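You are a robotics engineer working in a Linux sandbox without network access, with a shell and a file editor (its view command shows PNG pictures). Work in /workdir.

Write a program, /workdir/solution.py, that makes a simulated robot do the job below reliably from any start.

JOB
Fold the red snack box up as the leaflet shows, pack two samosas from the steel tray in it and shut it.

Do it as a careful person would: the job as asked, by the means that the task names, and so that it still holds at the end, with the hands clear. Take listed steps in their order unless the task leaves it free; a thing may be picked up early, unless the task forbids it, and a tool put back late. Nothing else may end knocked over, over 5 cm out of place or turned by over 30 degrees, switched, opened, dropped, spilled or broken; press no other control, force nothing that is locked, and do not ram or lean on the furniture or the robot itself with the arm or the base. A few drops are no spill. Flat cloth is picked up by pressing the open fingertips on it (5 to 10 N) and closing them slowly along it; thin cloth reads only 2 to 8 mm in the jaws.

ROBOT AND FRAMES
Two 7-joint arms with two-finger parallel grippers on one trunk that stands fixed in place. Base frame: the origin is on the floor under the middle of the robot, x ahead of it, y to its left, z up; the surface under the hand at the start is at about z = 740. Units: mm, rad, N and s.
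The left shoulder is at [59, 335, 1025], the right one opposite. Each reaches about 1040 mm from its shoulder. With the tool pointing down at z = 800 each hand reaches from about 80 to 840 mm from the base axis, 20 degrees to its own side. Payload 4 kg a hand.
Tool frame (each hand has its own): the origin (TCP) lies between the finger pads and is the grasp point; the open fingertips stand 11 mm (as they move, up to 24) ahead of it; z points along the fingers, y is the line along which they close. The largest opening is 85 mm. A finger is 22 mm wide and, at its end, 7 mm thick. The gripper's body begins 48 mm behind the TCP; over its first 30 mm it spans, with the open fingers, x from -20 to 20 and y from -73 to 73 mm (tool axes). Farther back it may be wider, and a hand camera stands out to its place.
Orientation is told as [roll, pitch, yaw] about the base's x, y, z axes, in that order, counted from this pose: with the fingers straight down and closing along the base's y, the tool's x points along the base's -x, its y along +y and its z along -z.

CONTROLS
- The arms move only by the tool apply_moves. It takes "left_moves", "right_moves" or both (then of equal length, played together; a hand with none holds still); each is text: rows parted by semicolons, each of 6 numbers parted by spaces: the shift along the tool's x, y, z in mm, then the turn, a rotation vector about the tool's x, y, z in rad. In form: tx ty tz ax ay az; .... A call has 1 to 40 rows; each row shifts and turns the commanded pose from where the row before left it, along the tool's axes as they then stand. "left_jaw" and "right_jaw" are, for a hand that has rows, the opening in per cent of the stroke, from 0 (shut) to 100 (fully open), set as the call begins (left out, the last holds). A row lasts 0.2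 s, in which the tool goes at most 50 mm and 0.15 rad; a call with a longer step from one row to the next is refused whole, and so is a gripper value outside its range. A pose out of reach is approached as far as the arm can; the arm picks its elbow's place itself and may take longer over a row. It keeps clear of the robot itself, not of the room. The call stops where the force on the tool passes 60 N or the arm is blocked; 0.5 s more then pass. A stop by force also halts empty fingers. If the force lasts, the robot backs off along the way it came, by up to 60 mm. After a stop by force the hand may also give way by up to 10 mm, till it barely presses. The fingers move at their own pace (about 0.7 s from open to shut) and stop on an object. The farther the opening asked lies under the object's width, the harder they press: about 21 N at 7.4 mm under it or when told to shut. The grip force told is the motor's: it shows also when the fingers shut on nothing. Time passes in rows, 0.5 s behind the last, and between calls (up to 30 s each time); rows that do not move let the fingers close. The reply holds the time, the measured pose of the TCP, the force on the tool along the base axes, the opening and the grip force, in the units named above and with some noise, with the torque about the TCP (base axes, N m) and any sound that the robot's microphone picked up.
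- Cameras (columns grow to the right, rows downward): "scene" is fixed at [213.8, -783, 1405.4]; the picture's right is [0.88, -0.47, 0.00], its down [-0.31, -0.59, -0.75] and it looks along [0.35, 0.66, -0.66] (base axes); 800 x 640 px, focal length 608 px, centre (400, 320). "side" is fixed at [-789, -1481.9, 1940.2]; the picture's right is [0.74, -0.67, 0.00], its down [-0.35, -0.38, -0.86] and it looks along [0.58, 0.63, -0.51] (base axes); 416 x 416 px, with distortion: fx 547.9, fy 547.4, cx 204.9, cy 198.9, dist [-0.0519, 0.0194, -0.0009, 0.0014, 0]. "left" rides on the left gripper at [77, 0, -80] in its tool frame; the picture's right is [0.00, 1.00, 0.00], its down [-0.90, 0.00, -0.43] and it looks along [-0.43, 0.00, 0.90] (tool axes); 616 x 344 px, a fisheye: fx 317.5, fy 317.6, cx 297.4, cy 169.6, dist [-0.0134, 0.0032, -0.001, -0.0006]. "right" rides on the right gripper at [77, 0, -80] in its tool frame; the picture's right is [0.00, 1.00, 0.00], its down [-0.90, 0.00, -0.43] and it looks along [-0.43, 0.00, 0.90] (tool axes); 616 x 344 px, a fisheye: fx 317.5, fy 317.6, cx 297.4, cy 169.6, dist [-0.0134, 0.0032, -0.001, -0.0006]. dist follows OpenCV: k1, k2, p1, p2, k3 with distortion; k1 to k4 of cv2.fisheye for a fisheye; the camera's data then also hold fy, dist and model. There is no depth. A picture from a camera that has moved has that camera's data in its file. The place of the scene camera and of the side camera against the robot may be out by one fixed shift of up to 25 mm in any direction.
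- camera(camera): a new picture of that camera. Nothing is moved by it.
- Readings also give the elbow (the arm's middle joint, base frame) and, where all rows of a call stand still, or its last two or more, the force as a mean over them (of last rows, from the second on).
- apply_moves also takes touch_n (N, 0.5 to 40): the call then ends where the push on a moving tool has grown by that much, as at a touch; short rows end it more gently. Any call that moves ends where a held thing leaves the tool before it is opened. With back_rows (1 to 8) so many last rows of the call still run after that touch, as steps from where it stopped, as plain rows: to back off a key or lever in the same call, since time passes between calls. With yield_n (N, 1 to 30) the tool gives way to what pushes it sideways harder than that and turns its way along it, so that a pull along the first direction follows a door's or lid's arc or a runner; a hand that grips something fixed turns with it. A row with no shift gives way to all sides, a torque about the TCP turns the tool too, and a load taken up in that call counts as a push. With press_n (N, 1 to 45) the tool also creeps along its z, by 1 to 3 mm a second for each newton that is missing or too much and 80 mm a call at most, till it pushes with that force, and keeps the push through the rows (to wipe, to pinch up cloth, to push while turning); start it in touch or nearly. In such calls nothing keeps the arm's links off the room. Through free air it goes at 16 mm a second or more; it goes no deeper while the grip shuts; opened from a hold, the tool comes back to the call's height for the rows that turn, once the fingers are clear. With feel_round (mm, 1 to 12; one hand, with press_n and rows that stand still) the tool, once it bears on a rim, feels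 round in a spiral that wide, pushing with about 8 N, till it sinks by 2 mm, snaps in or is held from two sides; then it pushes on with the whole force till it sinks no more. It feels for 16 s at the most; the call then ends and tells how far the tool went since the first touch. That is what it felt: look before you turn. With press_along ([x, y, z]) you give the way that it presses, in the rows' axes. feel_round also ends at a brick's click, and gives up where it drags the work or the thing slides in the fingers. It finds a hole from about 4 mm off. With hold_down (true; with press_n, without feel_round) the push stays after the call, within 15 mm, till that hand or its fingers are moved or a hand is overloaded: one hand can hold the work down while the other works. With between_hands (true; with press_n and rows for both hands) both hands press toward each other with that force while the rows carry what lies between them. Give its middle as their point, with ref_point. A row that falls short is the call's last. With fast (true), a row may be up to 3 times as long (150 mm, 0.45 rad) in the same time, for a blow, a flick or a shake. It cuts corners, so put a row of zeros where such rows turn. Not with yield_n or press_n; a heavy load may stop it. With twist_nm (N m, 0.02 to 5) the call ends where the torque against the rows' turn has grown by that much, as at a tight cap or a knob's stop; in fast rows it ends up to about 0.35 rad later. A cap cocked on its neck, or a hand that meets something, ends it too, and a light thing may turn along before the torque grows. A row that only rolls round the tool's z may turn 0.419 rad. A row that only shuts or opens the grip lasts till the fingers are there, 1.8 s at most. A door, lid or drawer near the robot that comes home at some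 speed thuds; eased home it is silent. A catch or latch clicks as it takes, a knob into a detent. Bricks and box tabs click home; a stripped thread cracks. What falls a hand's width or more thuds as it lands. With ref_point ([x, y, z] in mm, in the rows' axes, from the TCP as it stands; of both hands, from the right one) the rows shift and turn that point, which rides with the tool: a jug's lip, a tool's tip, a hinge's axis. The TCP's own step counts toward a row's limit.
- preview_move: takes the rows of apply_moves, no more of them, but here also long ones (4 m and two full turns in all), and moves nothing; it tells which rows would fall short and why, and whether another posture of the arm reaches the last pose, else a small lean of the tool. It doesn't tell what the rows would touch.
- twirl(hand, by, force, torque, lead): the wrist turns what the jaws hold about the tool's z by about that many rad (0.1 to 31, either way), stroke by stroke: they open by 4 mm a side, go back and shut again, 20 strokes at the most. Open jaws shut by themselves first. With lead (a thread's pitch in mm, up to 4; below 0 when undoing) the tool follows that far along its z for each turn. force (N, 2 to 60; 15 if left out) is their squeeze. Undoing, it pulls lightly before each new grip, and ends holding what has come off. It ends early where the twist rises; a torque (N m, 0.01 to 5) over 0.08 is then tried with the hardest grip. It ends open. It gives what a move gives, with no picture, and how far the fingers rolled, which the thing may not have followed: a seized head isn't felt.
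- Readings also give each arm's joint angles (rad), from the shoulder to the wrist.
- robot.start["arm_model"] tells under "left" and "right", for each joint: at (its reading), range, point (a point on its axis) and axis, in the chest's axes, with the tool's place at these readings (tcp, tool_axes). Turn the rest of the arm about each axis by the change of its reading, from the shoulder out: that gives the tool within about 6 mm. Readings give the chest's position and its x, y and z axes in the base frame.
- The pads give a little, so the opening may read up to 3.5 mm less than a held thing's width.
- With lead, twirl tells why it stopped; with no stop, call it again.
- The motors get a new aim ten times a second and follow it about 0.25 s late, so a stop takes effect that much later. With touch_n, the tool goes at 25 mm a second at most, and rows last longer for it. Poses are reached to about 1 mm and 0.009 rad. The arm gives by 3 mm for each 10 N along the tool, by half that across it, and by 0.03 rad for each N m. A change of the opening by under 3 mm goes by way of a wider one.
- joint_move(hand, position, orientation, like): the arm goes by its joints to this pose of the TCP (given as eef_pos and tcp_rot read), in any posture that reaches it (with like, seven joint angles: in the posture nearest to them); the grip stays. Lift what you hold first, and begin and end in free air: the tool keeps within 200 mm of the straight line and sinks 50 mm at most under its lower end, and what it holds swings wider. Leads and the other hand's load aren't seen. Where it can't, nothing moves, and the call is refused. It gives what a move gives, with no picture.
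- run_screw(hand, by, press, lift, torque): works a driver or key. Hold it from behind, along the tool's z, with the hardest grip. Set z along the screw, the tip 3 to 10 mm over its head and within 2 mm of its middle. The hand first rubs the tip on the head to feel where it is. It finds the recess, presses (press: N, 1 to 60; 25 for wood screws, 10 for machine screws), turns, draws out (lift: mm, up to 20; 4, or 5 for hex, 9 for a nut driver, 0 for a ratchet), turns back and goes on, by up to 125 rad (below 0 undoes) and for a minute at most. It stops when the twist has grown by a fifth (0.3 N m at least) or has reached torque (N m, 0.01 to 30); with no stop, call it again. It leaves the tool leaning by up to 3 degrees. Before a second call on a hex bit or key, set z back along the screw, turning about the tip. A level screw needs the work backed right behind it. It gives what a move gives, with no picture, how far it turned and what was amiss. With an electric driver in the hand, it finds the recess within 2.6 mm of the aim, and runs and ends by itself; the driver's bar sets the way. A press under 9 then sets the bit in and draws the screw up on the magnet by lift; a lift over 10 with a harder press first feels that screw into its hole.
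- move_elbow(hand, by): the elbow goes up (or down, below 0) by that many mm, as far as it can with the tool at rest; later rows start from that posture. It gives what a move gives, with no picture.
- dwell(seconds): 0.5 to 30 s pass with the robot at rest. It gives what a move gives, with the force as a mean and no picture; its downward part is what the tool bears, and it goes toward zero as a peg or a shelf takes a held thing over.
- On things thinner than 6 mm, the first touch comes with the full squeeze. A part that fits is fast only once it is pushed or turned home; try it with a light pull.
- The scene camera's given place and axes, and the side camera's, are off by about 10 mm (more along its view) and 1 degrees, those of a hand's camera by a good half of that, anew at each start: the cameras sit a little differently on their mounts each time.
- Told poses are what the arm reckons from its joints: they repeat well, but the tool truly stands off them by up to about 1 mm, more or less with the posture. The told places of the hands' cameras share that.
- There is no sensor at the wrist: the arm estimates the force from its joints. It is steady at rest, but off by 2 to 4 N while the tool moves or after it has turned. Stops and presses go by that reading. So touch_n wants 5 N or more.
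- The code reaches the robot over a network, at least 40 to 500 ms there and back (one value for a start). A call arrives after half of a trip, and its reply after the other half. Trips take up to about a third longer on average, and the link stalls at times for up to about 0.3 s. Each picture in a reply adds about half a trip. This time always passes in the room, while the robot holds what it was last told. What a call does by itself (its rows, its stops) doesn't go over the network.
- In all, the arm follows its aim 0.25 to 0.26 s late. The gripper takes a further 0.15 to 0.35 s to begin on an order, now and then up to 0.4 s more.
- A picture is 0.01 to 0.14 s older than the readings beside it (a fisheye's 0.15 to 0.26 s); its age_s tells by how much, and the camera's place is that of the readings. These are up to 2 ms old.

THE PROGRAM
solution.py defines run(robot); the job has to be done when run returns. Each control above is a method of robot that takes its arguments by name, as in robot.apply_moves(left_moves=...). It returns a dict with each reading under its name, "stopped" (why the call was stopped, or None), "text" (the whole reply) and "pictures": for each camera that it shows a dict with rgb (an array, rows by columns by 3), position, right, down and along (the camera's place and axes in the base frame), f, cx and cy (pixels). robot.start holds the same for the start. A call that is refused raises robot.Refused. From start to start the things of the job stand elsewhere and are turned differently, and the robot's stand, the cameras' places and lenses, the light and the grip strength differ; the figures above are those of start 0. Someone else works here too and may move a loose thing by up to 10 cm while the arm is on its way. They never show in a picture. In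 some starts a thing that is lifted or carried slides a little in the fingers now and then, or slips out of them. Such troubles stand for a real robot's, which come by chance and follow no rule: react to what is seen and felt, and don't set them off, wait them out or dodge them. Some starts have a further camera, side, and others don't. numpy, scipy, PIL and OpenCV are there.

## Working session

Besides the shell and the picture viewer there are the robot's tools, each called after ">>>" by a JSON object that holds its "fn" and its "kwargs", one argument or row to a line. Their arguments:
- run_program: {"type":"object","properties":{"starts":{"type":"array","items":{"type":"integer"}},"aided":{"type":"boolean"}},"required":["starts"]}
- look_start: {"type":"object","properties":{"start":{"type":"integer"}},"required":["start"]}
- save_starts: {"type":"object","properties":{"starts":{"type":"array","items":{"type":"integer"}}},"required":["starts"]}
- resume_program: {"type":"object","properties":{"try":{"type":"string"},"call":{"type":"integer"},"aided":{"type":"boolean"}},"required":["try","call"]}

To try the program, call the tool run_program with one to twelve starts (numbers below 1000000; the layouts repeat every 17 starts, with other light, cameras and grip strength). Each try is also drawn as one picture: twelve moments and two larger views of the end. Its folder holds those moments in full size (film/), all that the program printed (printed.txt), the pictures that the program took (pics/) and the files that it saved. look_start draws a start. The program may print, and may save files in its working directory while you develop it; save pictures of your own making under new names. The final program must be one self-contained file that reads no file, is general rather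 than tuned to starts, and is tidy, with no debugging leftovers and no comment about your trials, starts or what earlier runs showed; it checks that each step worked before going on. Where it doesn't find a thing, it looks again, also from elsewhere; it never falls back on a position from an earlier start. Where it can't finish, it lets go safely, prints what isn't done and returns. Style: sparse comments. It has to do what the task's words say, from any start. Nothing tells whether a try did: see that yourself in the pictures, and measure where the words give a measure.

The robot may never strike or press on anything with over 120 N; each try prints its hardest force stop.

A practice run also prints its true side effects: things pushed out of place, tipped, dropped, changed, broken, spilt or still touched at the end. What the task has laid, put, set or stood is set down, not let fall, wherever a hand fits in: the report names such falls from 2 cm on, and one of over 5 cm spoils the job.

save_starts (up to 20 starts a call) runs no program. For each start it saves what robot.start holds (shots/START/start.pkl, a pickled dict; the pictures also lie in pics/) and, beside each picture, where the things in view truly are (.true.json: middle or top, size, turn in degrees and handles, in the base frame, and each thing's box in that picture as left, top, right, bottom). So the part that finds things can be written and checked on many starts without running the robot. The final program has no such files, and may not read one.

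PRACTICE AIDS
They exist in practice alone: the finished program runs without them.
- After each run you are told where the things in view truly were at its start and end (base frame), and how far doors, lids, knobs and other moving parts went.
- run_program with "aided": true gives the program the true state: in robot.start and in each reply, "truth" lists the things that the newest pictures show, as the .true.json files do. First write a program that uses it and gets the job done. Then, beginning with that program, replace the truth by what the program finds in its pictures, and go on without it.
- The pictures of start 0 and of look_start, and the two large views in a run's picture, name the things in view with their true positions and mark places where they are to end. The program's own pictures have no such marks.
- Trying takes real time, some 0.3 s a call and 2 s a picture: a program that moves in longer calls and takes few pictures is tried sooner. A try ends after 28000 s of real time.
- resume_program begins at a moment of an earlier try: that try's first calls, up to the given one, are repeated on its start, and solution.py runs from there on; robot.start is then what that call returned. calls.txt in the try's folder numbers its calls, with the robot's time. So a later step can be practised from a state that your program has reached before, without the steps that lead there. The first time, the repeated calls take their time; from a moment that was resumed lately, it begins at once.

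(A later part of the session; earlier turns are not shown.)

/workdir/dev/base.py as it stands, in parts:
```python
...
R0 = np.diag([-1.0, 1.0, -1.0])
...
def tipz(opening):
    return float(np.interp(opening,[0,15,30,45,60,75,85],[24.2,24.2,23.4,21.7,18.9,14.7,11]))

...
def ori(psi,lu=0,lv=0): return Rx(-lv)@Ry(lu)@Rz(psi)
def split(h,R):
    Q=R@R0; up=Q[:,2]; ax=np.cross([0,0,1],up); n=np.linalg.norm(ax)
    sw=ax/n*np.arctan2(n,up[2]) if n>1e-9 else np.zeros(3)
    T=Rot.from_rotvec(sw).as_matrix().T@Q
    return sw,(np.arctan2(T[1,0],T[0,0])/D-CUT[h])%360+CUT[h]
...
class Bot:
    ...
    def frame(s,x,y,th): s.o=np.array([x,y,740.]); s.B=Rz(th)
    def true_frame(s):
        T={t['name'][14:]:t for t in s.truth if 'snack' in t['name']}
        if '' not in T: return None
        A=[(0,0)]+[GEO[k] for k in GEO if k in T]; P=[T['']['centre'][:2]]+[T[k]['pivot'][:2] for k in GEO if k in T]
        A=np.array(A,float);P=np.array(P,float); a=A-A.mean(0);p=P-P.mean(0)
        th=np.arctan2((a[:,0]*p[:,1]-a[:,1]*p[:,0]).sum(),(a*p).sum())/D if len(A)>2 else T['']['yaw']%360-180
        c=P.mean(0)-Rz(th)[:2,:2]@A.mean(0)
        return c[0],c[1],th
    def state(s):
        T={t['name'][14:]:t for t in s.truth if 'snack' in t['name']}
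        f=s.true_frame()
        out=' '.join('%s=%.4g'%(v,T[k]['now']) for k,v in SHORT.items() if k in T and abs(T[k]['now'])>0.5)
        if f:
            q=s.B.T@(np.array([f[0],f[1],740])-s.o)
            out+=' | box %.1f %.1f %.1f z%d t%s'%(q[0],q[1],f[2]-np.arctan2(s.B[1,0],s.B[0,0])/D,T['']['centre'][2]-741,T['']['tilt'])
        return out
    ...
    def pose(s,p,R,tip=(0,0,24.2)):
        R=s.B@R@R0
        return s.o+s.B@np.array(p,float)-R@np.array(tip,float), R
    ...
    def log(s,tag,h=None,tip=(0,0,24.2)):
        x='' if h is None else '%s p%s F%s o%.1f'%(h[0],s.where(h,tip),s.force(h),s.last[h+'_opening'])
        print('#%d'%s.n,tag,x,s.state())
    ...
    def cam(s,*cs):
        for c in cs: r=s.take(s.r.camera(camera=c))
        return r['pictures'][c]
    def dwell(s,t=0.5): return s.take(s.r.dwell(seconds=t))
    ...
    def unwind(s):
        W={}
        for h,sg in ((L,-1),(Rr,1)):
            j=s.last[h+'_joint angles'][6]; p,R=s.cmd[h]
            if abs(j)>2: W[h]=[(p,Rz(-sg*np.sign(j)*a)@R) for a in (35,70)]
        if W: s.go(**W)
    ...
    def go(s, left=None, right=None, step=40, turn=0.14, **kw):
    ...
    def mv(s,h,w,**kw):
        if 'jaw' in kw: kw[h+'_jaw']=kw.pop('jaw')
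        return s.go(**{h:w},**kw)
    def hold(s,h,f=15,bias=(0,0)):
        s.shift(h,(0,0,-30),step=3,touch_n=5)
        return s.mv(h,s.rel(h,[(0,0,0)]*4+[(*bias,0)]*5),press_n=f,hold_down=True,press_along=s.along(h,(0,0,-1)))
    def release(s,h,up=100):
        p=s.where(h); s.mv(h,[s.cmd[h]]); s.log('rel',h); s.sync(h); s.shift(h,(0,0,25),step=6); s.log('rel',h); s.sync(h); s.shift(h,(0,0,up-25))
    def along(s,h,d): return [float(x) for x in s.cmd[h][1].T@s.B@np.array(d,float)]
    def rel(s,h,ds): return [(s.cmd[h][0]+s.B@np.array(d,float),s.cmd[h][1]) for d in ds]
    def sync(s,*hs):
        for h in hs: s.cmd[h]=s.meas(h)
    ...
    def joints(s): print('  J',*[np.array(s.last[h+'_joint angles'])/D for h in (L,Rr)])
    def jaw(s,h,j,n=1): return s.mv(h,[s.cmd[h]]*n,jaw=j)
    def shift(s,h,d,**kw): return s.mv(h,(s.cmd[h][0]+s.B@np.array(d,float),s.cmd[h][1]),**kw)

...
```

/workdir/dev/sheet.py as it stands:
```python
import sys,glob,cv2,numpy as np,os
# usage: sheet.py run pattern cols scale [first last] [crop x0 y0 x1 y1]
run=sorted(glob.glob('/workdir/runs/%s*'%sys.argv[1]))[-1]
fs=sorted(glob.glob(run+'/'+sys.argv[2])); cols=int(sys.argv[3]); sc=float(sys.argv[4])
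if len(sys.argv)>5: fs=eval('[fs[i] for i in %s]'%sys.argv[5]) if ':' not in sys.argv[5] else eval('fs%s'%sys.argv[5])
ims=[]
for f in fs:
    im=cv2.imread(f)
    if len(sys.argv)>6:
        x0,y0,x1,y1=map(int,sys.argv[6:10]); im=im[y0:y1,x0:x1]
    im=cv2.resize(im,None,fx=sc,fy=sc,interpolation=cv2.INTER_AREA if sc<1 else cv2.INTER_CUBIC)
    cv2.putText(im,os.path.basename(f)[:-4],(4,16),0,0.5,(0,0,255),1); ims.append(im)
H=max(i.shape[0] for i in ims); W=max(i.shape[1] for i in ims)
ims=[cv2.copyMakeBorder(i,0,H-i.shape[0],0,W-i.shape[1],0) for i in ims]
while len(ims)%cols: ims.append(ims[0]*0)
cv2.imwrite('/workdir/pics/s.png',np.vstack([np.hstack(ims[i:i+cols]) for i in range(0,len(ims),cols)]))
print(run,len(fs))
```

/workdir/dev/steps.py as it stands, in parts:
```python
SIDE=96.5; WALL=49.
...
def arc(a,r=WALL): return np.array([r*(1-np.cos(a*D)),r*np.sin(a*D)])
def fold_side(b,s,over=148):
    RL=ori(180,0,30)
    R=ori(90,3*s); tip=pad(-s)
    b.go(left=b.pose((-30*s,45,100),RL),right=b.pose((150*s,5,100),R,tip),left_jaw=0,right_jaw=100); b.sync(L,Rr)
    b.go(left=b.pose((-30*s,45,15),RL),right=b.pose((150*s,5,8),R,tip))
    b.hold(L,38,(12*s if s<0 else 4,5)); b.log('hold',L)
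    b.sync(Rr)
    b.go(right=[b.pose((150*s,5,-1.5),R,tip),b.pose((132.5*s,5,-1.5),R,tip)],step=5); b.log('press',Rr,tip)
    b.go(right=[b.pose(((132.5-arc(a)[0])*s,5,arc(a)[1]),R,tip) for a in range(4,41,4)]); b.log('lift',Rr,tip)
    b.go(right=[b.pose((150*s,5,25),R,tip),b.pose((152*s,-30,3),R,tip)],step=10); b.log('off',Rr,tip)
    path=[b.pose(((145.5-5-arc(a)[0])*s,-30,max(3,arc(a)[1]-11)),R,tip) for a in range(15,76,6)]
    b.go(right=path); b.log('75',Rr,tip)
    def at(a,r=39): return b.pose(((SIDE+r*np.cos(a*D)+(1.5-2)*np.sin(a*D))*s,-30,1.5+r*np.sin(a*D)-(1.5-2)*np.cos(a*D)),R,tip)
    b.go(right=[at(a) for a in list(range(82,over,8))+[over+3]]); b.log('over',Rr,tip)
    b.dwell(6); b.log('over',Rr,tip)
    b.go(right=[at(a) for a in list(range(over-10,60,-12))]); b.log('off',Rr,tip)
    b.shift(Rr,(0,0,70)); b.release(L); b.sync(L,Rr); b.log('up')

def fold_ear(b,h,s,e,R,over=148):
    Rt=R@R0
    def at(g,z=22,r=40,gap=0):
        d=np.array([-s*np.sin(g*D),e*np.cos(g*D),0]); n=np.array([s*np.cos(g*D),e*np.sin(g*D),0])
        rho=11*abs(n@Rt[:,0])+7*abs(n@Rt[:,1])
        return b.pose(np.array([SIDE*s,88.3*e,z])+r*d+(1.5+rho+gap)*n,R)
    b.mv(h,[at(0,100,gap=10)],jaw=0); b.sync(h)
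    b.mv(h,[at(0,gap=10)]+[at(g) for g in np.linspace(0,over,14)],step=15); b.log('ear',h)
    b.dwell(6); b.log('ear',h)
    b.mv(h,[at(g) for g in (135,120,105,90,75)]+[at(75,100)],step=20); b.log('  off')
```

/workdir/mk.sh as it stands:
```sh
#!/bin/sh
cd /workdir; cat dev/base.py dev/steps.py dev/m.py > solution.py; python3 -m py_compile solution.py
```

```bash
cd /workdir; python3 - <<'E'
s=open('/workdir/dev/base.py').read()
a=s.index("    def release("); b=s.index("    def along(s,")
s=s[:a]+"""    def release(s,h,up=100):
        u,v=s.bias.get(h,(0,0)); s.mv(h,s.rel(h,[(-u,-v,0),(-u,-v,10),(-u,-v,20),(-u,-v,30),(-u,-v,up)])); s.sync(h)
"""+s[b:]
s=s.replace("        s.shift(h,(0,0,-30),step=3,touch_n=5)\n","        s.shift(h,(0,0,-30),step=3,touch_n=5); s.bias[h]=bias\n").replace("s.n=0\n","s.n=0; s.bias={}\n")
open('/workdir/dev/base.py','w').write(s)
s=open('/workdir/dev/steps.py').read()
a=s.index("def fold_ear")
s=s[:a]+'''def fold_ear(b,h,s,e,R,over=135):
    Rt=R@R0
    def at(g,z=10,r=40,gap=0):
        d=np.array([-s*np.sin(g*D),e*np.cos(g*D),0]); n=np.array([s*np.cos(g*D),e*np.sin(g*D),0])
        rho=11*abs(n@Rt[:,0])+7*abs(n@Rt[:,1])
        return b.pose(np.array([(SIDE+1.5)*s,88.3*e,z])+r*d+(1.5+rho+gap)*n,R)
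    b.mv(h,[at(0,100,gap=24)],jaw=0); b.sync(h)
    b.mv(h,[at(0,gap=24),at(0,gap=8)]+[at(g) for g in np.linspace(5,over,14)],step=20); b.log('ear',h)
    b.dwell(5); b.log('ear',h)
    b.mv(h,[at(g) for g in np.linspace(over-15,60,5)]+[at(60,100)],step=20); b.log('  off')
'''
s=s.replace("over=148):\n    RL","over=144):\n    RL").replace("b.hold(L,38,(12*s if s<0 else 4,5))","b.hold(L,42,(-10 if s<0 else 4,5))")
s=s.replace("b.log('75',Rr,tip)","").replace("b.log('off',Rr,tip)","").replace("b.log('hold',L)","")
open('/workdir/dev/steps.py','w').write(s)
E
cat > dev/m.py <<'E'
def main(robot):
    b=Bot(robot); b.frame(411.4,-45.6,1.8)
    b.cam('scene'); b.unwind()
    fold_side(b,-1); b.frame(*b.true_frame())
    fold_side(b,1); b.frame(*b.true_frame())
    RL=ori(180,0,30)
    b.go(left=b.pose((0,55,100),RL),right=b.pose((110,-130,100),ori(90))); b.sync(L)
    b.go(left=b.pose((0,55,12),RL)); b.hold(L,25)
    fold_ear(b,Rr,1,-1,ori(90,0,-10)); fold_ear(b,Rr,-1,-1,ori(110,0,-10))
    b.release(L); b.frame(*b.true_frame())
    RR=ori(180,0,-30)
    b.go(left=b.pose((0,160,100),ori(250)),right=b.pose((0,-50,100),RR)); b.sync(Rr)
    b.go(right=b.pose((0,-50,12),RR)); b.hold(Rr,35)
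    fold_ear(b,L,1,1,ori(250,0,10)); fold_ear(b,L,-1,1,ori(250,0,10))
    b.go(left=b.pose((0,130,150),ori(180,-20,10)))
    b.cam('scene','left'); b.log('end'); b.joints()
E
./mk.sh
```

```text
(no output)
```

>>> {"fn": "run_program", "kwargs": {
  "starts": [14],
  "aided": true
}}

```text
start 14: the program ran to its end; ended at 149 s after 56 calls; force stops 0; side effects: snack box is still touched; picture: runs/020_start14/film.png
truly, at the start (base frame, mm): red snack box middle [411.0, -46.0, 741.0], turned -178.0 degrees; samosa middle [455.0, 287.0, 753.0], turned -8.0 degrees; red snack box inside top [411.0, -48.0, 743.0], turned -178.0 degrees; samosa middle [484.0, 365.0, 753.0], turned 152.0 degrees; steel tray middle [471.0, 327.0, 745.0], turned -20.0 degrees; red snack box left back ear middle [536.0, -157.0, 741.0], turned to 0.0 degrees (shut 90.0, open 0.0); red baby t-shirt middle [723.0, 417.0, 760.0], its own corners (two of the hem, then the upper outer ends) [[679.0, 438.0, 741.0], [711.0, 435.0, 742.0], [661.0, 448.0, 743.0], [754.0, 363.0, 741.0]], the middle of its top edge [730.0, 486.0, 742.0], 28% lying open; red snack box left side middle [533.0, -42.0, 741.0], turned to 0.0 degrees (shut 90.0, open 0.0); leaflet middle [742.0, -67.0, 873.0], turned -87.0 degrees; red snack box back wall middle [415.0, -162.0, 741.0], turned to -0.0 degrees (shut 90.0, open 0.0); red snack box left lid wing middle [530.0, -273.0, 741.0], turned to 0.0 degrees (shut 90.0, open 0.0); red snack box lid middle [419.0, -273.0, 741.0], turned to 0.0 degrees (shut 90.0, open 0.0); red snack box left front ear middle [528.0, 76.0, 741.0], turned to -0.0 degrees (shut 90.0, open 0.0); red snack box right back ear middle [294.0, -165.0, 741.0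], turned to 0.0 degrees (shut 90.0, open 0.0); red snack box front wall middle [408.0, 70.0, 741.0], turned to -0.0 degrees (shut 90.0, open 0.0); red snack box inner wall middle [406.0, 126.0, 741.0], turned to 0.0 degrees (shut 90.0, open 0.0)
truly, at the end (base frame, mm): red snack box middle [413.0, -46.0, 741.0], turned -178.0 degrees; samosa middle [455.0, 287.0, 753.0], turned -8.0 degrees; red snack box inside top [413.0, -48.0, 743.0], turned -178.0 degrees; samosa middle [484.0, 365.0, 753.0], turned 152.0 degrees; red snack box back wall middle [417.0, -162.0, 741.0], turned to 0.3 degrees (shut 90.0, open 0.0); red snack box right back ear middle [343.0, -142.0, 770.0], turned to 78.8 degrees (shut 90.0, open 0.0); red snack box left back ear middle [491.0, -138.0, 771.0], turned to 77.5 degrees (shut 90.0, open 0.0); red snack box right side middle [313.0, -50.0, 766.0], turned to 81.3 degrees (shut 90.0, open 0.0); red snack box left side middle [514.0, -43.0, 766.0], turned to 78.8 degrees (shut 90.0, open 0.0); red snack box right front ear middle [338.0, 45.0, 770.0], turned to 77.9 degrees (shut 90.0, open 0.0); red snack box lid middle [421.0, -273.0, 742.0], turned to -0.2 degrees (shut 90.0, open 0.0); red snack box left front ear middle [483.0, 50.0, 771.0], turned to 78.5 degrees (shut 90.0, open 0.0); red snack box wall top middle [408.0, 98.0, 742.0], turned to -0.0 degrees (shut 90.0, open 0.0); red snack box front wall middle [409.0, 70.0, 742.0], turned to 0.0 degrees (shut 90.0, open 0.0); red snack box inner wall middle [407.0, 125.0, 742.0], turned to -0.0 degrees (shut 90.0, open 0.0); red snack box right lid wing middle [310.0, -281.0, 742.0], turned to 0.0 degrees (shut 90.0, open 0.0)
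truly, parts that move: red snack box left back ear turns from 90 (shut) to 0 (open) degrees: 0 at the start, -7.8 to 133.9 on the way, 77.5 at the end; red snack box left side turns from 90 (shut) to 0 (open) degrees: 0 at the start, 0 to 138.3 on the way, 78.8 at the end; red snack box back wall turns from 90 (shut) to 0 (open) degrees: -0 at the start, -0 to 0.3 on the way, 0.3 at the end; red snack box left lid wing turns from 90 (shut) to 0 (open) degrees: 0 at the start, 0 to 0 on the way, 0 at the end; red snack box lid turns from 90 (shut) to 0 (open) degrees: 0 at the start, -0.2 to 0 on the way, -0.2 at the end; red snack box left front ear turns from 90 (shut) to 0 (open) degrees: -0 at the start, -7.8 to 135.8 on the way, 78.5 at the end; red snack box right back ear turns from 90 (shut) to 0 (open) degrees: 0 at the start, -14.4 to 135.7 on the way, 78.8 at the end; red snack box front wall turns from 90 (shut) to 0 (open) degrees: -0 at the start, -0 to 0.1 on the way, 0 at the end
3.9   33.5] F[-11.3  -1.4   3.5] o85.8 Sn=43.9 | box 0.8 -0.6 0.3 z0 t0
#11 over r p[-66.  -30.   26.7] F[-4.7 -3.6 11.4] o85.8 Sn=139 Efn=-7.1 Ebn=-7 | box 1.0 -0.6 0.5 z0 t0
#12 over r p[-65.  -30.   25.8] F[-3.9 -2.5 10.2] o85.8 Sn=141.5 Efn=-14.4 Ebn=-14.4 | box 0.8 -0.6 0.5 z0 t0
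#15 up  Sn=82.6 Efn=-0.6 Ebn=-0.7 | box 0.6 -0.6 0.3 z0 t0
#20 press r p[144.5   4.6   3.1] F[18.4  2.3 -1.2] o85.8 Sf=3.7 Sn=82.6 Efn=-0.6 Ebn=-0.7 | box 0.2 -0.0 -0.0 z0 t0
#21 lift r p[128.    4.5  36.2] F[14.4 -1.5  3.1] o85.8 Sf=47.8 Sn=82.6 Efn=-0.6 Ebn=-0.7 | box -0.2 -0.2 -0.2 z0 t0
#24 over r p[ 67.9 -29.9  28. ] F[10.  -3.9  5.8] o85.0 Sf=136.6 Sn=82.6 Eff=-3.3 Efn=-0.6 Ebf=-3.3 Ebn=-0.6 | box -0.0 -0.2 -0.2 z0 t0
#25 over r p[ 67.3 -30.   27.1] F[ 9.4 -3.2  5.9] o85.0 Sf=138.3 Sn=82.6 Eff=-7.8 Efn=-0.6 Ebf=-7.8 Ebn=-0.6 | box 0.2 -0.0 -0.3 z0 t0
#28 up  Sf=80.8 Sn=82.6 Eff=-1 Efn=-0.6 Ebf=-1 Ebn=-0.6 | box 0.2 -0.0 -0.3 z0 t0
#34 ear r p[ 59.9 -69.4  10. ] F[ 4.4 -1.7  1. ] o0.0 Sf=81 Sn=82.6 Eff=-0.9 Efn=-0.6 Ebf=133.9 Ebn=-0.6 | box 0.2 -0.2 0.3 z0 t0
#35 ear r p[ 59.6 -69.2  10.4] F[ 4.9 -1.8  0.3] o0.0 Sf=80.2 Sn=82.6 Eff=-0.9 Efn=-0.6 Ebf=133.7 Ebn=-0.6 | box 0.2 -0.2 0.3 z0 t0
#36   off  Sf=79.9 Sn=82.6 Eff=-0.9 Efn=-0.6 Ebf=77.5 Ebn=-0.6 | box 0.2 -0.2 0.3 z0 t0
#38 ear r p[-60.  -69.7   8.9] F[ 4.3 -1.6  0.2] o0.0 Sf=79.9 Sn=83.4 Eff=-0.9 Efn=-0.6 Ebf=77.5 Ebn=135.5 | box 0.4 -0.4 0.3 z0 t0
#39 ear r p[-60.3 -69.8   9.3] F[ 4.9 -0.6  0.2] o0.0 Sf=79.9 Sn=82.6 Eff=-0.9 Efn=-0.6 Ebf=77.5 Ebn=135.7 | box 0.4 -0.4 0.3 z0 t0
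#40   off  Sf=79.9 Sn=81.8 Eff=-0.9 Efn=-0.6 Ebf=77.5 Ebn=78.8 | box 0.6 -0.4 0.2 z0 t0
#47 ear l p[60.8 68.7 10.1] F[-0.7  2.4 -1.1] o0.0 Sf=80.6 Sn=81.8 Eff=135.8 Efn=-0.6 Ebf=77.5 Ebn=78.8 | box 0.0 0.0 0.0 z0 t0
#48 ear l p[60.9 68.6 10.4] F[-0.7  1.8 -0.9] o0.0 Sf=79.8 Sn=81.8 Eff=135.5 Efn=-0.6 Ebf=77.5 Ebn=78.8 | box 0.2 0.2 -0.1 z0 t0
#49   off  Sf=78.8 Sn=81.8 Eff=78.5 Efn=-0.6 Ebf=77.5 Ebn=78.8 | box 0.2 0.2 -0.1 z0 t0
#51 ear l p[-59.   70.4  10.2] F[0.2 2.7 0.2] o0.0 Sf=78.8 Sn=83.1 Eff=78.5 Efn=134 Ebf=77.5 Ebn=78.8 | box 0.2 0.2 -0.1 z0 t0
#52 ear l p[-59.   70.3  10.3] F[0.9 2.3 0.1] o0.0 Sf=78.8 Sn=82.8 Eff=78.5 Efn=134.2 Ebf=77.5 Ebn=78.8 | box 0.4 0.2 -0.1 z0 t0
#53   off  Sf=78.8 Sn=81.3 Eff=78.5 Efn=77.9 Ebf=77.5 Ebn=78.8 | box 0.4 0.2 -0.1 z0 t0
#56 end  Sf=78.8 Sn=81.3 Eff=78.5 Efn=77.9 Ebf=77.5 Ebn=78.8 | box 0.4 0.2 -0.1 z0 t0
  J [ 47.9  13.2   9.5 125.7  10.6  19.9 -52.1] [-11.1  47.7 -29.6 121.6 -40.6  14.   33. ]
```

```bash
cd /workdir; cat > dev/m.py <<'E'
def main(robot):
    b=Bot(robot); b.frame(413,-45.6,2.0); b.cam('scene'); b.frame(*b.true_frame())
    R=ori(180,0,3); tip=(0,-42.5,11)
    b.mv(L,b.pose((0,203,100),R,tip),jaw=100); b.sync(L)
    b.mv(L,b.pose((0,203,8),R,tip))
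    b.mv(L,[b.pose((0,203,-1.5),R,tip),b.pose((0,187,-1.5),R,tip)],step=5); b.log('press',L,tip)
    for v,h in ((187,8),(184,18),(178,32),(168,46),(154,58),(140,64)):
        b.mv(L,b.pose((0,v,h),R,tip),step=5); b.log('lift',L,tip)
    b.dwell(3); b.cam('left')
    b.mv(L,b.pose((0,215,45),R,tip),step=15); b.log('off',L,tip)
    b.cam('scene','left')
E
./mk.sh
```

```text
(no output)
```

>>> {"fn": "resume_program", "kwargs": {
  "try": "020_start14",
  "call": 56,
  "aided": true
}}

```text
start 14: the program ran to its end; ended at 166 s after 15 calls; force stops 0; side effects: snack box is still touched; picture: runs/021_start14/film.png
truly, at the start (base frame, mm): red snack box middle [411.0, -46.0, 741.0], turned -178.0 degrees; samosa middle [455.0, 287.0, 753.0], turned -8.0 degrees; red snack box inside top [411.0, -48.0, 743.0], turned -178.0 degrees; samosa middle [484.0, 365.0, 753.0], turned 152.0 degrees; steel tray middle [471.0, 327.0, 745.0], turned -20.0 degrees; red snack box left back ear middle [536.0, -157.0, 741.0], turned to 0.0 degrees (shut 90.0, open 0.0); red baby t-shirt middle [723.0, 417.0, 760.0], its own corners (two of the hem, then the upper outer ends) [[679.0, 438.0, 741.0], [711.0, 435.0, 742.0], [661.0, 448.0, 743.0], [754.0, 363.0, 741.0]], the middle of its top edge [730.0, 486.0, 742.0], 28% lying open; red snack box left side middle [533.0, -42.0, 741.0], turned to 0.0 degrees (shut 90.0, open 0.0); leaflet middle [742.0, -67.0, 873.0], turned -87.0 degrees; red snack box back wall middle [415.0, -162.0, 741.0], turned to -0.0 degrees (shut 90.0, open 0.0); red snack box left lid wing middle [530.0, -273.0, 741.0], turned to 0.0 degrees (shut 90.0, open 0.0); red snack box lid middle [419.0, -273.0, 741.0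], turned to 0.0 degrees (shut 90.0, open 0.0); red snack box left front ear middle [528.0, 76.0, 741.0], turned to -0.0 degrees (shut 90.0, open 0.0); red snack box right back ear middle [294.0, -165.0, 741.0], turned to 0.0 degrees (shut 90.0, open 0.0); red snack box front wall middle [408.0, 70.0, 741.0], turned to -0.0 degrees (shut 90.0, open 0.0); red snack box inner wall middle [406.0, 126.0, 741.0], turned to 0.0 degrees (shut 90.0, open 0.0)
truly, at the end (base frame, mm): red snack box middle [413.0, -46.0, 741.0], turned -178.0 degrees; samosa middle [455.0, 287.0, 753.0], turned -8.0 degrees; red snack box inside top [413.0, -48.0, 743.0], turned -178.0 degrees; samosa middle [484.0, 365.0, 753.0], turned 152.0 degrees; red snack box inner wall middle [407.0, 125.0, 748.0], turned to -0.1 degrees (shut 90.0, open 0.0); red snack box back wall middle [417.0, -162.0, 741.0], turned to 0.3 degrees (shut 90.0, open 0.0); red snack box wall top middle [408.0, 98.0, 742.0], turned to 11.9 degrees (shut 90.0, open 0.0); red snack box front wall middle [409.0, 70.0, 741.0], turned to -0.0 degrees (shut 90.0, open 0.0); red snack box right back ear middle [343.0, -142.0, 770.0], turned to 78.8 degrees (shut 90.0, open 0.0); red snack box left back ear middle [491.0, -138.0, 771.0], turned to 77.5 degrees (shut 90.0, open 0.0); red snack box left front ear middle [483.0, 50.0, 771.0], turned to 78.5 degrees (shut 90.0, open 0.0); red snack box right front ear middle [338.0, 45.0, 770.0], turned to 77.9 degrees (shut 90.0, open 0.0); red snack box right side middle [313.0, -50.0, 766.0], turned to 81.3 degrees (shut 90.0, open 0.0); red snack box left side middle [514.0, -43.0, 766.0], turned to 78.8 degrees (shut 90.0, open 0.0); red snack box lid middle [421.0, -273.0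, 742.0], turned to -0.3 degrees (shut 90.0, open 0.0); red snack box right lid wing middle [311.0, -281.0, 742.0], turned to 0.0 degrees (shut 90.0, open 0.0)
truly, parts that move: red snack box left back ear turns from 90 (shut) to 0 (open) degrees: 0 at the start, -7.8 to 133.9 on the way, 77.5 at the end; red snack box left side turns from 90 (shut) to 0 (open) degrees: 0 at the start, 0 to 138.3 on the way, 78.8 at the end; red snack box back wall turns from 90 (shut) to 0 (open) degrees: -0 at the start, -0 to 0.3 on the way, 0.3 at the end; red snack box left lid wing turns from 90 (shut) to 0 (open) degrees: 0 at the start, 0 to 0 on the way, 0 at the end; red snack box lid turns from 90 (shut) to 0 (open) degrees: 0 at the start, -0.3 to 0 on the way, -0.3 at the end; red snack box left front ear turns from 90 (shut) to 0 (open) degrees: -0 at the start, -7.8 to 135.8 on the way, 78.5 at the end; red snack box right back ear turns from 90 (shut) to 0 (open) degrees: 0 at the start, -14.4 to 135.7 on the way, 78.8 at the end; red snack box front wall turns from 90 (shut) to 0 (open) degrees: -0 at the start, -0 to 4.9 on the way, -0 at the end
#4 press l p[  0.9 194.1  -0.2] F[ 0.4 12.2  5.7] o85.8 Sf=78.8 Sn=81.3 Eff=78.5 Efn=77.9 Ebf=77.5 Ebn=78.8 | box 0.0 0.0 0.0 z0 t0
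#5 lift l p[  1.  193.5   6.3] F[ 1.3 10.1 -0.5] o85.8 Sf=78.8 Sn=81.3 Eff=78.5 Efn=77.9 Ebf=77.5 Ebn=78.8 F=1.8 T=2 I=1.8 | box 0.0 0.0 0.0 z0 t0
#6 lift l p[  0.8 191.7  16.9] F[ 1.3 11.   1.5] o85.8 Sf=78.8 Sn=81.3 Eff=78.5 Efn=77.9 Ebf=77.5 Ebn=78.8 F=3.5 T=6.3 I=6 | box 0.0 0.0 0.0 z0 t0
#7 lift l p[  1.  185.3  32.3] F[ 0.9 13.6  2.7] o85.8 Sf=78.8 Sn=81.3 Eff=78.5 Efn=77.9 Ebf=77.5 Ebn=78.8 F=4.9 T=14.6 I=14.2 | box 0.2 -0.0 -0.0 z0 t0
#8 lift l p[  1.1 172.   46.6] F[-0.6  8.7  3.4] o85.8 Sf=78.8 Sn=81.3 Eff=78.5 Efn=77.9 Ebf=77.5 Ebn=78.8 F=4.5 T=34.9 I=15.1 | box 0.2 -0.0 -0.0 z0 t0
#9 lift l p[  1.  153.2  57.7] F[0.5 2.7 0.1] o85.0 Sf=78.8 Sn=81.3 Eff=78.5 Efn=77.9 Ebf=77.5 Ebn=78.8 T=11.9 | box 0.2 -0.0 -0.0 z0 t0
#10 lift l p[  0.4 138.9  63.5] F[ 0.6  2.9 -0.1] o85.0 Sf=78.8 Sn=81.3 Eff=78.5 Efn=77.9 Ebf=77.5 Ebn=78.8 T=11.9 | box 0.2 -0.0 -0.0 z0 t0
#13 off l p[  0.6 213.8  44.8] F[-0.1  0.1 -0.6] o85.0 Sf=78.8 Sn=81.3 Eff=78.5 Efn=77.9 Ebf=77.5 Ebn=78.8 T=11.9 | box 0.4 -0.0 0.1 z0 t0
```

```bash
cd /workdir; cat > dev/m.py <<'E'
def main(robot):
    b=Bot(robot); b.frame(413,-45.6,2.0); b.cam('scene'); b.frame(*b.true_frame()); b.only='Sf Sn Eff Efn F T I'
    R=ori(180,0,3); tip=(0,-42.5,11)
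    b.mv(L,b.pose((0,203,100),R,tip),jaw=100); b.sync(L)
    b.mv(L,b.pose((0,203,8),R,tip))
    b.mv(L,[b.pose((0,203,-1.5),R,tip),b.pose((0,187,-1.5),R,tip)],step=5); b.log('press',L,tip)
    b.mv(L,[b.pose((0,v,h),R,tip) for v,h in ((187,8),(185,18),(180,32),(175,42))],step=5); b.log('lift',L,tip)
    b.dwell(3); b.log('lift',L,tip)
    R2=ori(180,0,30)
    b.mv(L,[b.pose((0,203,25),R,tip),b.pose((0,200,6),R2,tip)],step=10); b.log('off',L,tip)
    for v,h in ((185,6),(172,14),(160,24),(148,32),(134,36),(118,40),(103,43),(91,44)):
        b.mv(L,b.pose((0,v,h),R2,tip),step=6); b.log('push',L,tip)
    b.dwell(5); b.cam('left','scene'); b.log('held',L,tip)
    b.mv(L,[b.pose((0,v,h),R2,tip) for v,h in ((110,40),(135,30),(165,30))],step=10); b.log('off',L,tip)
    b.cam('scene','left')
E
python3 - <<'E'
s=open('/workdir/dev/base.py').read()
s=s.replace("if k in T and abs(T[k]['now'])>0.5)","if k in T and abs(T[k]['now'])>0.5 and (not s.only or v in s.only.split()))").replace("s.bias={}","s.bias={}; s.only=None")
open('/workdir/dev/base.py','w').write(s)
E
./mk.sh
```

```text
(no output)
```

>>> {"fn": "resume_program", "kwargs": {
  "try": "020_start14",
  "call": 56,
  "aided": true
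}}

```text
start 14: the program ran to its end; ended at 181 s after 21 calls; force stops 0; side effects: snack box is still touched; picture: runs/022_start14/film.png
truly, at the start (base frame, mm): red snack box middle [411.0, -46.0, 741.0], turned -178.0 degrees; samosa middle [455.0, 287.0, 753.0], turned -8.0 degrees; red snack box inside top [411.0, -48.0, 743.0], turned -178.0 degrees; samosa middle [484.0, 365.0, 753.0], turned 152.0 degrees; steel tray middle [471.0, 327.0, 745.0], turned -20.0 degrees; red snack box left back ear middle [536.0, -157.0, 741.0], turned to 0.0 degrees (shut 90.0, open 0.0); red baby t-shirt middle [723.0, 417.0, 760.0], its own corners (two of the hem, then the upper outer ends) [[679.0, 438.0, 741.0], [711.0, 435.0, 742.0], [661.0, 448.0, 743.0], [754.0, 363.0, 741.0]], the middle of its top edge [730.0, 486.0, 742.0], 28% lying open; red snack box left side middle [533.0, -42.0, 741.0], turned to 0.0 degrees (shut 90.0, open 0.0); leaflet middle [742.0, -67.0, 873.0], turned -87.0 degrees; red snack box back wall middle [415.0, -162.0, 741.0], turned to -0.0 degrees (shut 90.0, open 0.0); red snack box left lid wing middle [530.0, -273.0, 741.0], turned to 0.0 degrees (shut 90.0, open 0.0); red snack box lid middle [419.0, -273.0, 741.0], turned to 0.0 degrees (shut 90.0, open 0.0); red snack box left front ear middle [528.0, 76.0, 741.0], turned to -0.0 degrees (shut 90.0, open 0.0); red snack box right back ear middle [294.0, -165.0, 741.0], turned to 0.0 degrees (shut 90.0, open 0.0); red snack box front wall middle [408.0, 70.0, 741.0], turned to -0.0 degrees (shut 90.0, open 0.0); red snack box inner wall middle [406.0, 126.0, 741.0], turned to 0.0 degrees (shut 90.0, open 0.0)
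truly, at the end (base frame, mm): red snack box middle [413.0, -46.0, 741.0], turned -178.0 degrees; samosa middle [455.0, 287.0, 753.0], turned -8.0 degrees; red snack box inside top [413.0, -48.0, 743.0], turned -178.0 degrees; samosa middle [484.0, 365.0, 753.0], turned 152.0 degrees; red snack box back wall middle [418.0, -162.0, 742.0], turned to 0.3 degrees (shut 90.0, open 0.0); red snack box wall top middle [408.0, 98.0, 742.0], turned to -0.0 degrees (shut 90.0, open 0.0); red snack box front wall middle [409.0, 70.0, 742.0], turned to -0.0 degrees (shut 90.0, open 0.0); red snack box inner wall middle [407.0, 125.0, 742.0], turned to -0.0 degrees (shut 90.0, open 0.0); red snack box right back ear middle [343.0, -142.0, 770.0], turned to 78.7 degrees (shut 90.0, open 0.0); red snack box left back ear middle [492.0, -138.0, 771.0], turned to 77.4 degrees (shut 90.0, open 0.0); red snack box left front ear middle [483.0, 50.0, 771.0], turned to 78.5 degrees (shut 90.0, open 0.0); red snack box right front ear middle [338.0, 45.0, 770.0], turned to 77.9 degrees (shut 90.0, open 0.0); red snack box right side middle [313.0, -50.0, 766.0], turned to 81.3 degrees (shut 90.0, open 0.0); red snack box left side middle [515.0, -42.0, 766.0], turned to 78.8 degrees (shut 90.0, open 0.0); red snack box lid middle [422.0, -273.0, 742.0], turned to -0.3 degrees (shut 90.0, open 0.0); red snack box right lid wing middle [311.0, -281.0, 742.0], turned to 0.0 degrees (shut 90.0, open 0.0)
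truly, parts that move: red snack box left back ear turns from 90 (shut) to 0 (open) degrees: 0 at the start, 0 to 77.5 on the way, 77.4 at the end; red snack box left side turns from 90 (shut) to 0 (open) degrees: 0 at the start, 0 to 78.8 on the way, 78.8 at the end; red snack box back wall turns from 90 (shut) to 0 (open) degrees: -0 at the start, -0 to 0.3 on the way, 0.3 at the end; red snack box left lid wing turns from 90 (shut) to 0 (open) degrees: 0 at the start, 0 to 0 on the way, 0 at the end; red snack box lid turns from 90 (shut) to 0 (open) degrees: 0 at the start, -0.3 to 0 on the way, -0.3 at the end; red snack box left front ear turns from 90 (shut) to 0 (open) degrees: -0 at the start, -0 to 78.5 on the way, 78.5 at the end; red snack box right back ear turns from 90 (shut) to 0 (open) degrees: 0 at the start, 0 to 78.8 on the way, 78.7 at the end; red snack box front wall turns from 90 (shut) to 0 (open) degrees: -0 at the start, -0 to 11 on the way, -0 at the end
#4 press l p[  1.2 194.3  -0.1] F[ 0.8 12.1  4.9] o85.8 Sf=78.8 Sn=81.3 Eff=78.5 Efn=77.9 | box 0.0 0.0 0.0 z0 t0
#5 lift l p[  1.1 181.5  41.6] F[ 1.6 10.5  0.6] o85.8 Sf=78.8 Sn=81.3 Eff=78.5 Efn=77.9 F=11 T=14.6 I=13.6 | box 0.0 0.0 0.0 z0 t0
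#6 lift l p[  1.1 181.4  41.9] F[ 1.4 11.1  1.4] o85.8 Sf=78.8 Sn=81.3 Eff=78.5 Efn=77.9 F=11 T=14.6 I=13.7 | box 0.2 -0.0 -0.0 z0 t0
#7 off l p[  1.6 200.5   5.6] F[0.4 0.8 0.3] o85.0 Sf=78.8 Sn=81.3 Eff=78.5 Efn=77.9 | box 0.2 -0.0 -0.0 z0 t0
#8 push l p[  0.8 185.9   5.4] F[ 1.   1.3 -0.1] o85.0 Sf=78.8 Sn=81.3 Eff=78.5 Efn=77.9 | box 0.2 -0.0 -0.0 z0 t0
#9 push l p[  1.1 172.5  13. ] F[-0.1  0.7 -1.2] o85.0 Sf=78.8 Sn=81.3 Eff=78.5 Efn=77.9 | box 0.2 -0.0 -0.0 z0 t0
#10 push l p[  1.2 160.4  23. ] F[ 0.4  1.5 -0.9] o85.0 Sf=78.8 Sn=81.3 Eff=78.5 Efn=77.9 | box 0.2 -0.0 -0.0 z0 t0
#11 push l p[  0.6 148.5  31.2] F[-1.9  1.5 -1.4] o85.0 Sf=78.8 Sn=81.3 Eff=78.5 Efn=77.9 | box 0.4 -0.0 0.1 z0 t0
#12 push l p[  0.9 134.6  34.5] F[ 0.7  1.7 -0.8] o85.0 Sf=78.8 Sn=81.3 Eff=78.5 Efn=77.9 | box 0.4 -0.0 0.1 z0 t0
#13 push l p[  0.7 118.9  39.3] F[ 0.3  1.4 -1.1] o85.0 Sf=78.8 Sn=81.3 Eff=78.5 Efn=77.9 | box 0.4 -0.0 0.1 z0 t0
#14 push l p[  0.3 104.3  42. ] F[-0.4  1.3 -0.3] o85.0 Sf=78.8 Sn=81.3 Eff=78.5 Efn=77.9 | box 0.4 -0.0 0.1 z0 t0
#15 push l p[ 0.6 91.7 42.3] F[ 0.2  2.4 -0.8] o85.0 Sf=78.8 Sn=81.3 Eff=78.5 Efn=77.9 | box 0.4 -0.0 0.1 z0 t0
#18 held l p[ 0.4 91.9 42.4] F[ 0.2  1.8 -0.9] o85.0 Sf=78.8 Sn=81.3 Eff=78.5 Efn=77.9 | box 0.4 -0.0 0.1 z0 t0
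#19 off l p[  0.8 166.3  28.7] F[-0.  -0.6  0.6] o85.0 Sf=78.8 Sn=81.3 Eff=78.5 Efn=77.9 | box 0.4 -0.0 0.1 z0 t0
```

```bash
cd /workdir; sed -i 's/((187,8),(185,18),(180,32),(175,42))/((187,8),(184,18),(177,31),(167,44))/' dev/m.py; ./mk.sh
```

```text
(no output)
```

>>> {"fn": "resume_program", "kwargs": {
  "try": "020_start14",
  "call": 56,
  "aided": true
}}

```text
start 14: the program ran to its end; ended at 180 s after 21 calls; force stops 0; side effects: snack box is still touched; picture: runs/023_start14/film.png
truly, at the start (base frame, mm): red snack box middle [411.0, -46.0, 741.0], turned -178.0 degrees; samosa middle [455.0, 287.0, 753.0], turned -8.0 degrees; red snack box inside top [411.0, -48.0, 743.0], turned -178.0 degrees; samosa middle [484.0, 365.0, 753.0], turned 152.0 degrees; steel tray middle [471.0, 327.0, 745.0], turned -20.0 degrees; red snack box left back ear middle [536.0, -157.0, 741.0], turned to 0.0 degrees (shut 90.0, open 0.0); red baby t-shirt middle [723.0, 417.0, 760.0], its own corners (two of the hem, then the upper outer ends) [[679.0, 438.0, 741.0], [711.0, 435.0, 742.0], [661.0, 448.0, 743.0], [754.0, 363.0, 741.0]], the middle of its top edge [730.0, 486.0, 742.0], 28% lying open; red snack box left side middle [533.0, -42.0, 741.0], turned to 0.0 degrees (shut 90.0, open 0.0); leaflet middle [742.0, -67.0, 873.0], turned -87.0 degrees; red snack box back wall middle [415.0, -162.0, 741.0], turned to -0.0 degrees (shut 90.0, open 0.0); red snack box left lid wing middle [530.0, -273.0, 741.0], turned to 0.0 degrees (shut 90.0, open 0.0); red snack box lid middle [419.0, -273.0, 741.0], turned to 0.0 degrees (shut 90.0, open 0.0); red snack box left front ear middle [528.0, 76.0, 741.0], turned to -0.0 degrees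 (shut 90.0, open 0.0); red snack box right back ear middle [294.0, -165.0, 741.0], turned to 0.0 degrees (shut 90.0, open 0.0); red snack box front wall middle [408.0, 70.0, 741.0], turned to -0.0 degrees (shut 90.0, open 0.0); red snack box inner wall middle [406.0, 126.0, 741.0], turned to 0.0 degrees (shut 90.0, open 0.0)
truly, at the end (base frame, mm): red snack box middle [413.0, -46.0, 741.0], turned -178.0 degrees; red snack box inside top [413.0, -48.0, 743.0], turned -178.0 degrees; samosa middle [484.0, 365.0, 753.0], turned 152.0 degrees; red snack box inner wall middle [408.0, 86.0, 809.0], turned to 4.3 degrees (shut 90.0, open 0.0); red snack box wall top middle [409.0, 78.0, 782.0], turned to 19.9 degrees (shut 90.0, open 0.0); red snack box front wall middle [409.0, 61.0, 760.0], turned to 49.9 degrees (shut 90.0, open 0.0); red snack box back wall middle [418.0, -163.0, 742.0], turned to 0.3 degrees (shut 90.0, open 0.0); red snack box right back ear middle [342.0, -143.0, 771.0], turned to 78.7 degrees (shut 90.0, open 0.0); red snack box left back ear middle [493.0, -138.0, 771.0], turned to 77.4 degrees (shut 90.0, open 0.0); red snack box left front ear middle [484.0, 50.0, 772.0], turned to 78.5 degrees (shut 90.0, open 0.0); red snack box right front ear middle [336.0, 45.0, 771.0], turned to 77.9 degrees (shut 90.0, open 0.0); red snack box right side middle [312.0, -50.0, 766.0], turned to 78.0 degrees (shut 90.0, open 0.0); red snack box left side middle [515.0, -43.0, 765.0], turned to 76.7 degrees (shut 90.0, open 0.0); red snack box lid middle [422.0, -273.0, 742.0], turned to -0.3 degrees (shut 90.0, open 0.0); red snack box right lid wing middle [311.0, -281.0, 742.0], turned to 0.0 degrees (shut 90.0, open 0.0); red snack box left lid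 wing middle [533.0, -273.0, 742.0], turned to -0.0 degrees (shut 90.0, open 0.0)
truly, parts that move: red snack box left back ear turns from 90 (shut) to 0 (open) degrees: 0 at the start, 0 to 77.5 on the way, 77.4 at the end; red snack box left side turns from 90 (shut) to 0 (open) degrees: 0 at the start, 0 to 78.8 on the way, 76.7 at the end; red snack box back wall turns from 90 (shut) to 0 (open) degrees: -0 at the start, -0 to 0.3 on the way, 0.3 at the end; red snack box left lid wing turns from 90 (shut) to 0 (open) degrees: 0 at the start, 0 to 0 on the way, -0 at the end; red snack box lid turns from 90 (shut) to 0 (open) degrees: 0 at the start, -0.3 to 0 on the way, -0.3 at the end; red snack box left front ear turns from 90 (shut) to 0 (open) degrees: -0 at the start, -0 to 92.5 on the way, 78.5 at the end; red snack box right back ear turns from 90 (shut) to 0 (open) degrees: 0 at the start, 0 to 78.8 on the way, 78.7 at the end; red snack box front wall turns from 90 (shut) to 0 (open) degrees: -0 at the start, -0 to 89.9 on the way, 49.9 at the end
#4 press l p[  1.2 194.3  -0.1] F[ 0.8 12.1  4.9] o85.8 Sf=78.8 Sn=81.3 Eff=78.5 Efn=77.9 | box 0.0 0.0 0.0 z0 t0
#5 lift l p[  1.1 170.9  44.3] F[-0.2  9.   2.2] o85.8 Sf=78.8 Sn=81.3 Eff=78.5 Efn=77.9 T=40.2 I=15.8 | box 0.2 -0.0 -0.0 z0 t0
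#6 lift l p[  1.1 170.5  44. ] F[-0.3  8.8  2.6] o85.8 Sf=78.8 Sn=81.3 Eff=78.5 Efn=77.9 T=41.1 I=15.8 | box 0.2 -0.0 -0.0 z0 t0
#7 off l p[  1.5 200.6   5.9] F[-1.1 -0.3  0.3] o85.0 Sf=78.8 Sn=81.3 Eff=78.5 Efn=77.9 F=0.9 T=19.2 I=3.5 | box 0.2 -0.0 -0.0 z0 t0
#8 push l p[  0.9 185.3   5.6] F[0.4 0.7 0.5] o85.0 Sf=78.8 Sn=81.3 Eff=78.5 Efn=77.9 F=0.9 T=19.2 I=3.5 | box 0.2 -0.0 -0.0 z0 t0
#9 push l p[  1.  172.8  13.7] F[ 0.6  2.5 -0.8] o85.0 Sf=78.8 Sn=81.3 Eff=78.5 Efn=77.9 F=4.1 T=25.4 I=6.5 | box 0.2 -0.0 -0.0 z0 t0
#10 push l p[  0.8 160.4  23.5] F[-1.   2.  -2.6] o85.0 Sf=78.8 Sn=81.3 Eff=78.5 Efn=77.9 F=8.9 T=32.7 I=9.6 | box 0.4 -0.0 0.1 z0 t0
#11 push l p[  0.6 151.1  31.4] F[-1.5  6.8 -1.6] o85.8 Sf=78.8 Sn=81.3 Eff=78.5 Efn=77.9 F=14.9 T=36.1 I=11.1 | box 0.4 -0.0 0.1 z0 t0
#12 push l p[  1.8 137.6  36. ] F[-0.4  8.   0.3] o85.8 Sf=78.8 Sn=81.3 Eff=78.5 Efn=77.9 F=32.6 T=30.9 I=6.6 | box 0.4 -0.0 0.1 z0 t0
#13 push l p[  1.5 119.8  39.8] F[ 0.1  5.4 -0.8] o85.0 Sf=78.2 Sn=79.3 Eff=79.4 Efn=80.1 F=54.7 T=21 I=4.4 | box 0.4 -0.0 0.1 z0 t0
#14 push l p[  0.8 104.6  42.7] F[-0.8  4.9  0.5] o85.0 Sf=76.7 Sn=78 Eff=84.8 Efn=85.1 F=73.3 T=20.2 I=4.3 | box 0.4 -0.0 0.1 z0 t0
#15 push l p[ 0.8 92.1 43.9] F[-0.8  5.2  1.5] o85.0 Sf=76.7 Sn=78 Eff=92.1 Efn=91.8 F=89.6 T=19.9 I=4.3 | box 0.4 -0.0 0.1 z0 t0
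#18 held l p[ 0.9 91.9 43.8] F[-0.8  5.1  1.3] o85.0 Sf=76.7 Sn=78 Eff=92.5 Efn=92.2 F=89.9 T=19.9 I=4.3 | box 0.4 -0.0 0.1 z0 t0
#19 off l p[  1.2 165.1  29.7] F[ 1.3 -0.4  1.1] o85.0 Sf=76.7 Sn=78 Eff=78.5 Efn=77.9 F=49.9 T=19.9 I=4.3 | box 0.4 -0.0 0.1 z0 t0
```

```bash
cd /workdir; ls runs/023_start14/pics | head; python3 dev/sheet.py 023 'pics/*scene.png' 2 2.0 '[1,2]' 270 200 540 440
```

```text
079_left.json
079_left.png
080_scene.json
080_scene.png
098_left.json
098_left.png
099_scene.json
099_scene.png
101_scene.json
101_scene.png
/workdir/runs/023_start14 2
```

View /workdir/pics/s.png

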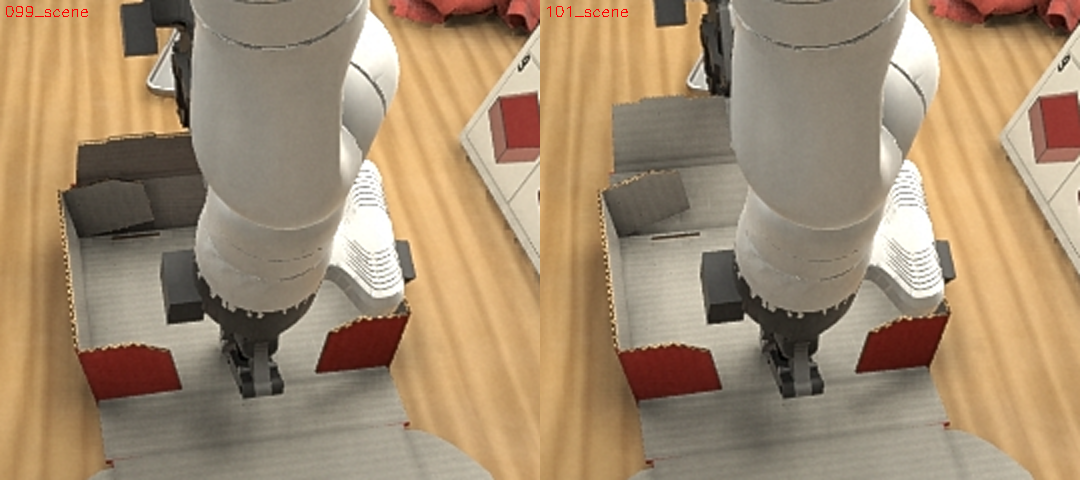

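```bash
cd /workdir; tail -3 runs/023_start14/calls.txt; cat > dev/m.py <<'E'
def main(robot):
    b=Bot(robot); b.frame(413,-45.6,2.0); b.cam('scene'); b.frame(*b.true_frame()); b.only='Sf Sn Eff Efn F T I'
    def inner(v,h,o,lean): return b.pose((0,v,h),ori(180,0,lean),(0,o/2+3.5,tipz(o)))
    def roll(a,r,o,lean):
        d=np.array([-np.sin(a*D),np.cos(a*D)]); n=np.array([np.cos(a*D),np.sin(a*D)])
        p=np.array([91.6,50.5])+r*d+n*(1.5+3.5*abs(np.cos((a+lean)*D)))
        return inner(*p,o,lean)
    b.mv(L,[b.pose((0,175,130),ori(180,0,25),(0,-42.5,11)),inner(160,140,85,25),inner(158,64,85,25)]); b.sync(L)
    b.mv(L,[inner(v,h,85,25) for v,h in ((135,61),(115,65),(98,68))],step=6); b.log('up',L)
    for a,r,o,lean in ((25,22,85,25),(40,25,85,25),(55,29,70,25),(70,33,55,20),(85,35,43,15),(100,35,40,10),(115,37,38,8),(130,37,33,5),(145,38,26,3),(160,38,18,0),(175,38,8,0)):
        b.mv(L,roll(a,r,o,lean),step=5,jaw=o/.85); b.log('roll %d'%a,L,(0,o/2+3.5,tipz(o)))
        if a in (85,130): b.cam('left','scene')
    b.jaw(L,0,3); b.log('shut',L); b.dwell(3)
    b.jaw(L,40,3); b.log('open',L); b.shift(L,(0,0,100)); b.log('up',L)
    b.cam('scene','left')
E
./mk.sh
```

```text
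75 179.9 s apply_moves
76 180.0 s camera
77 180.1 s camera
```

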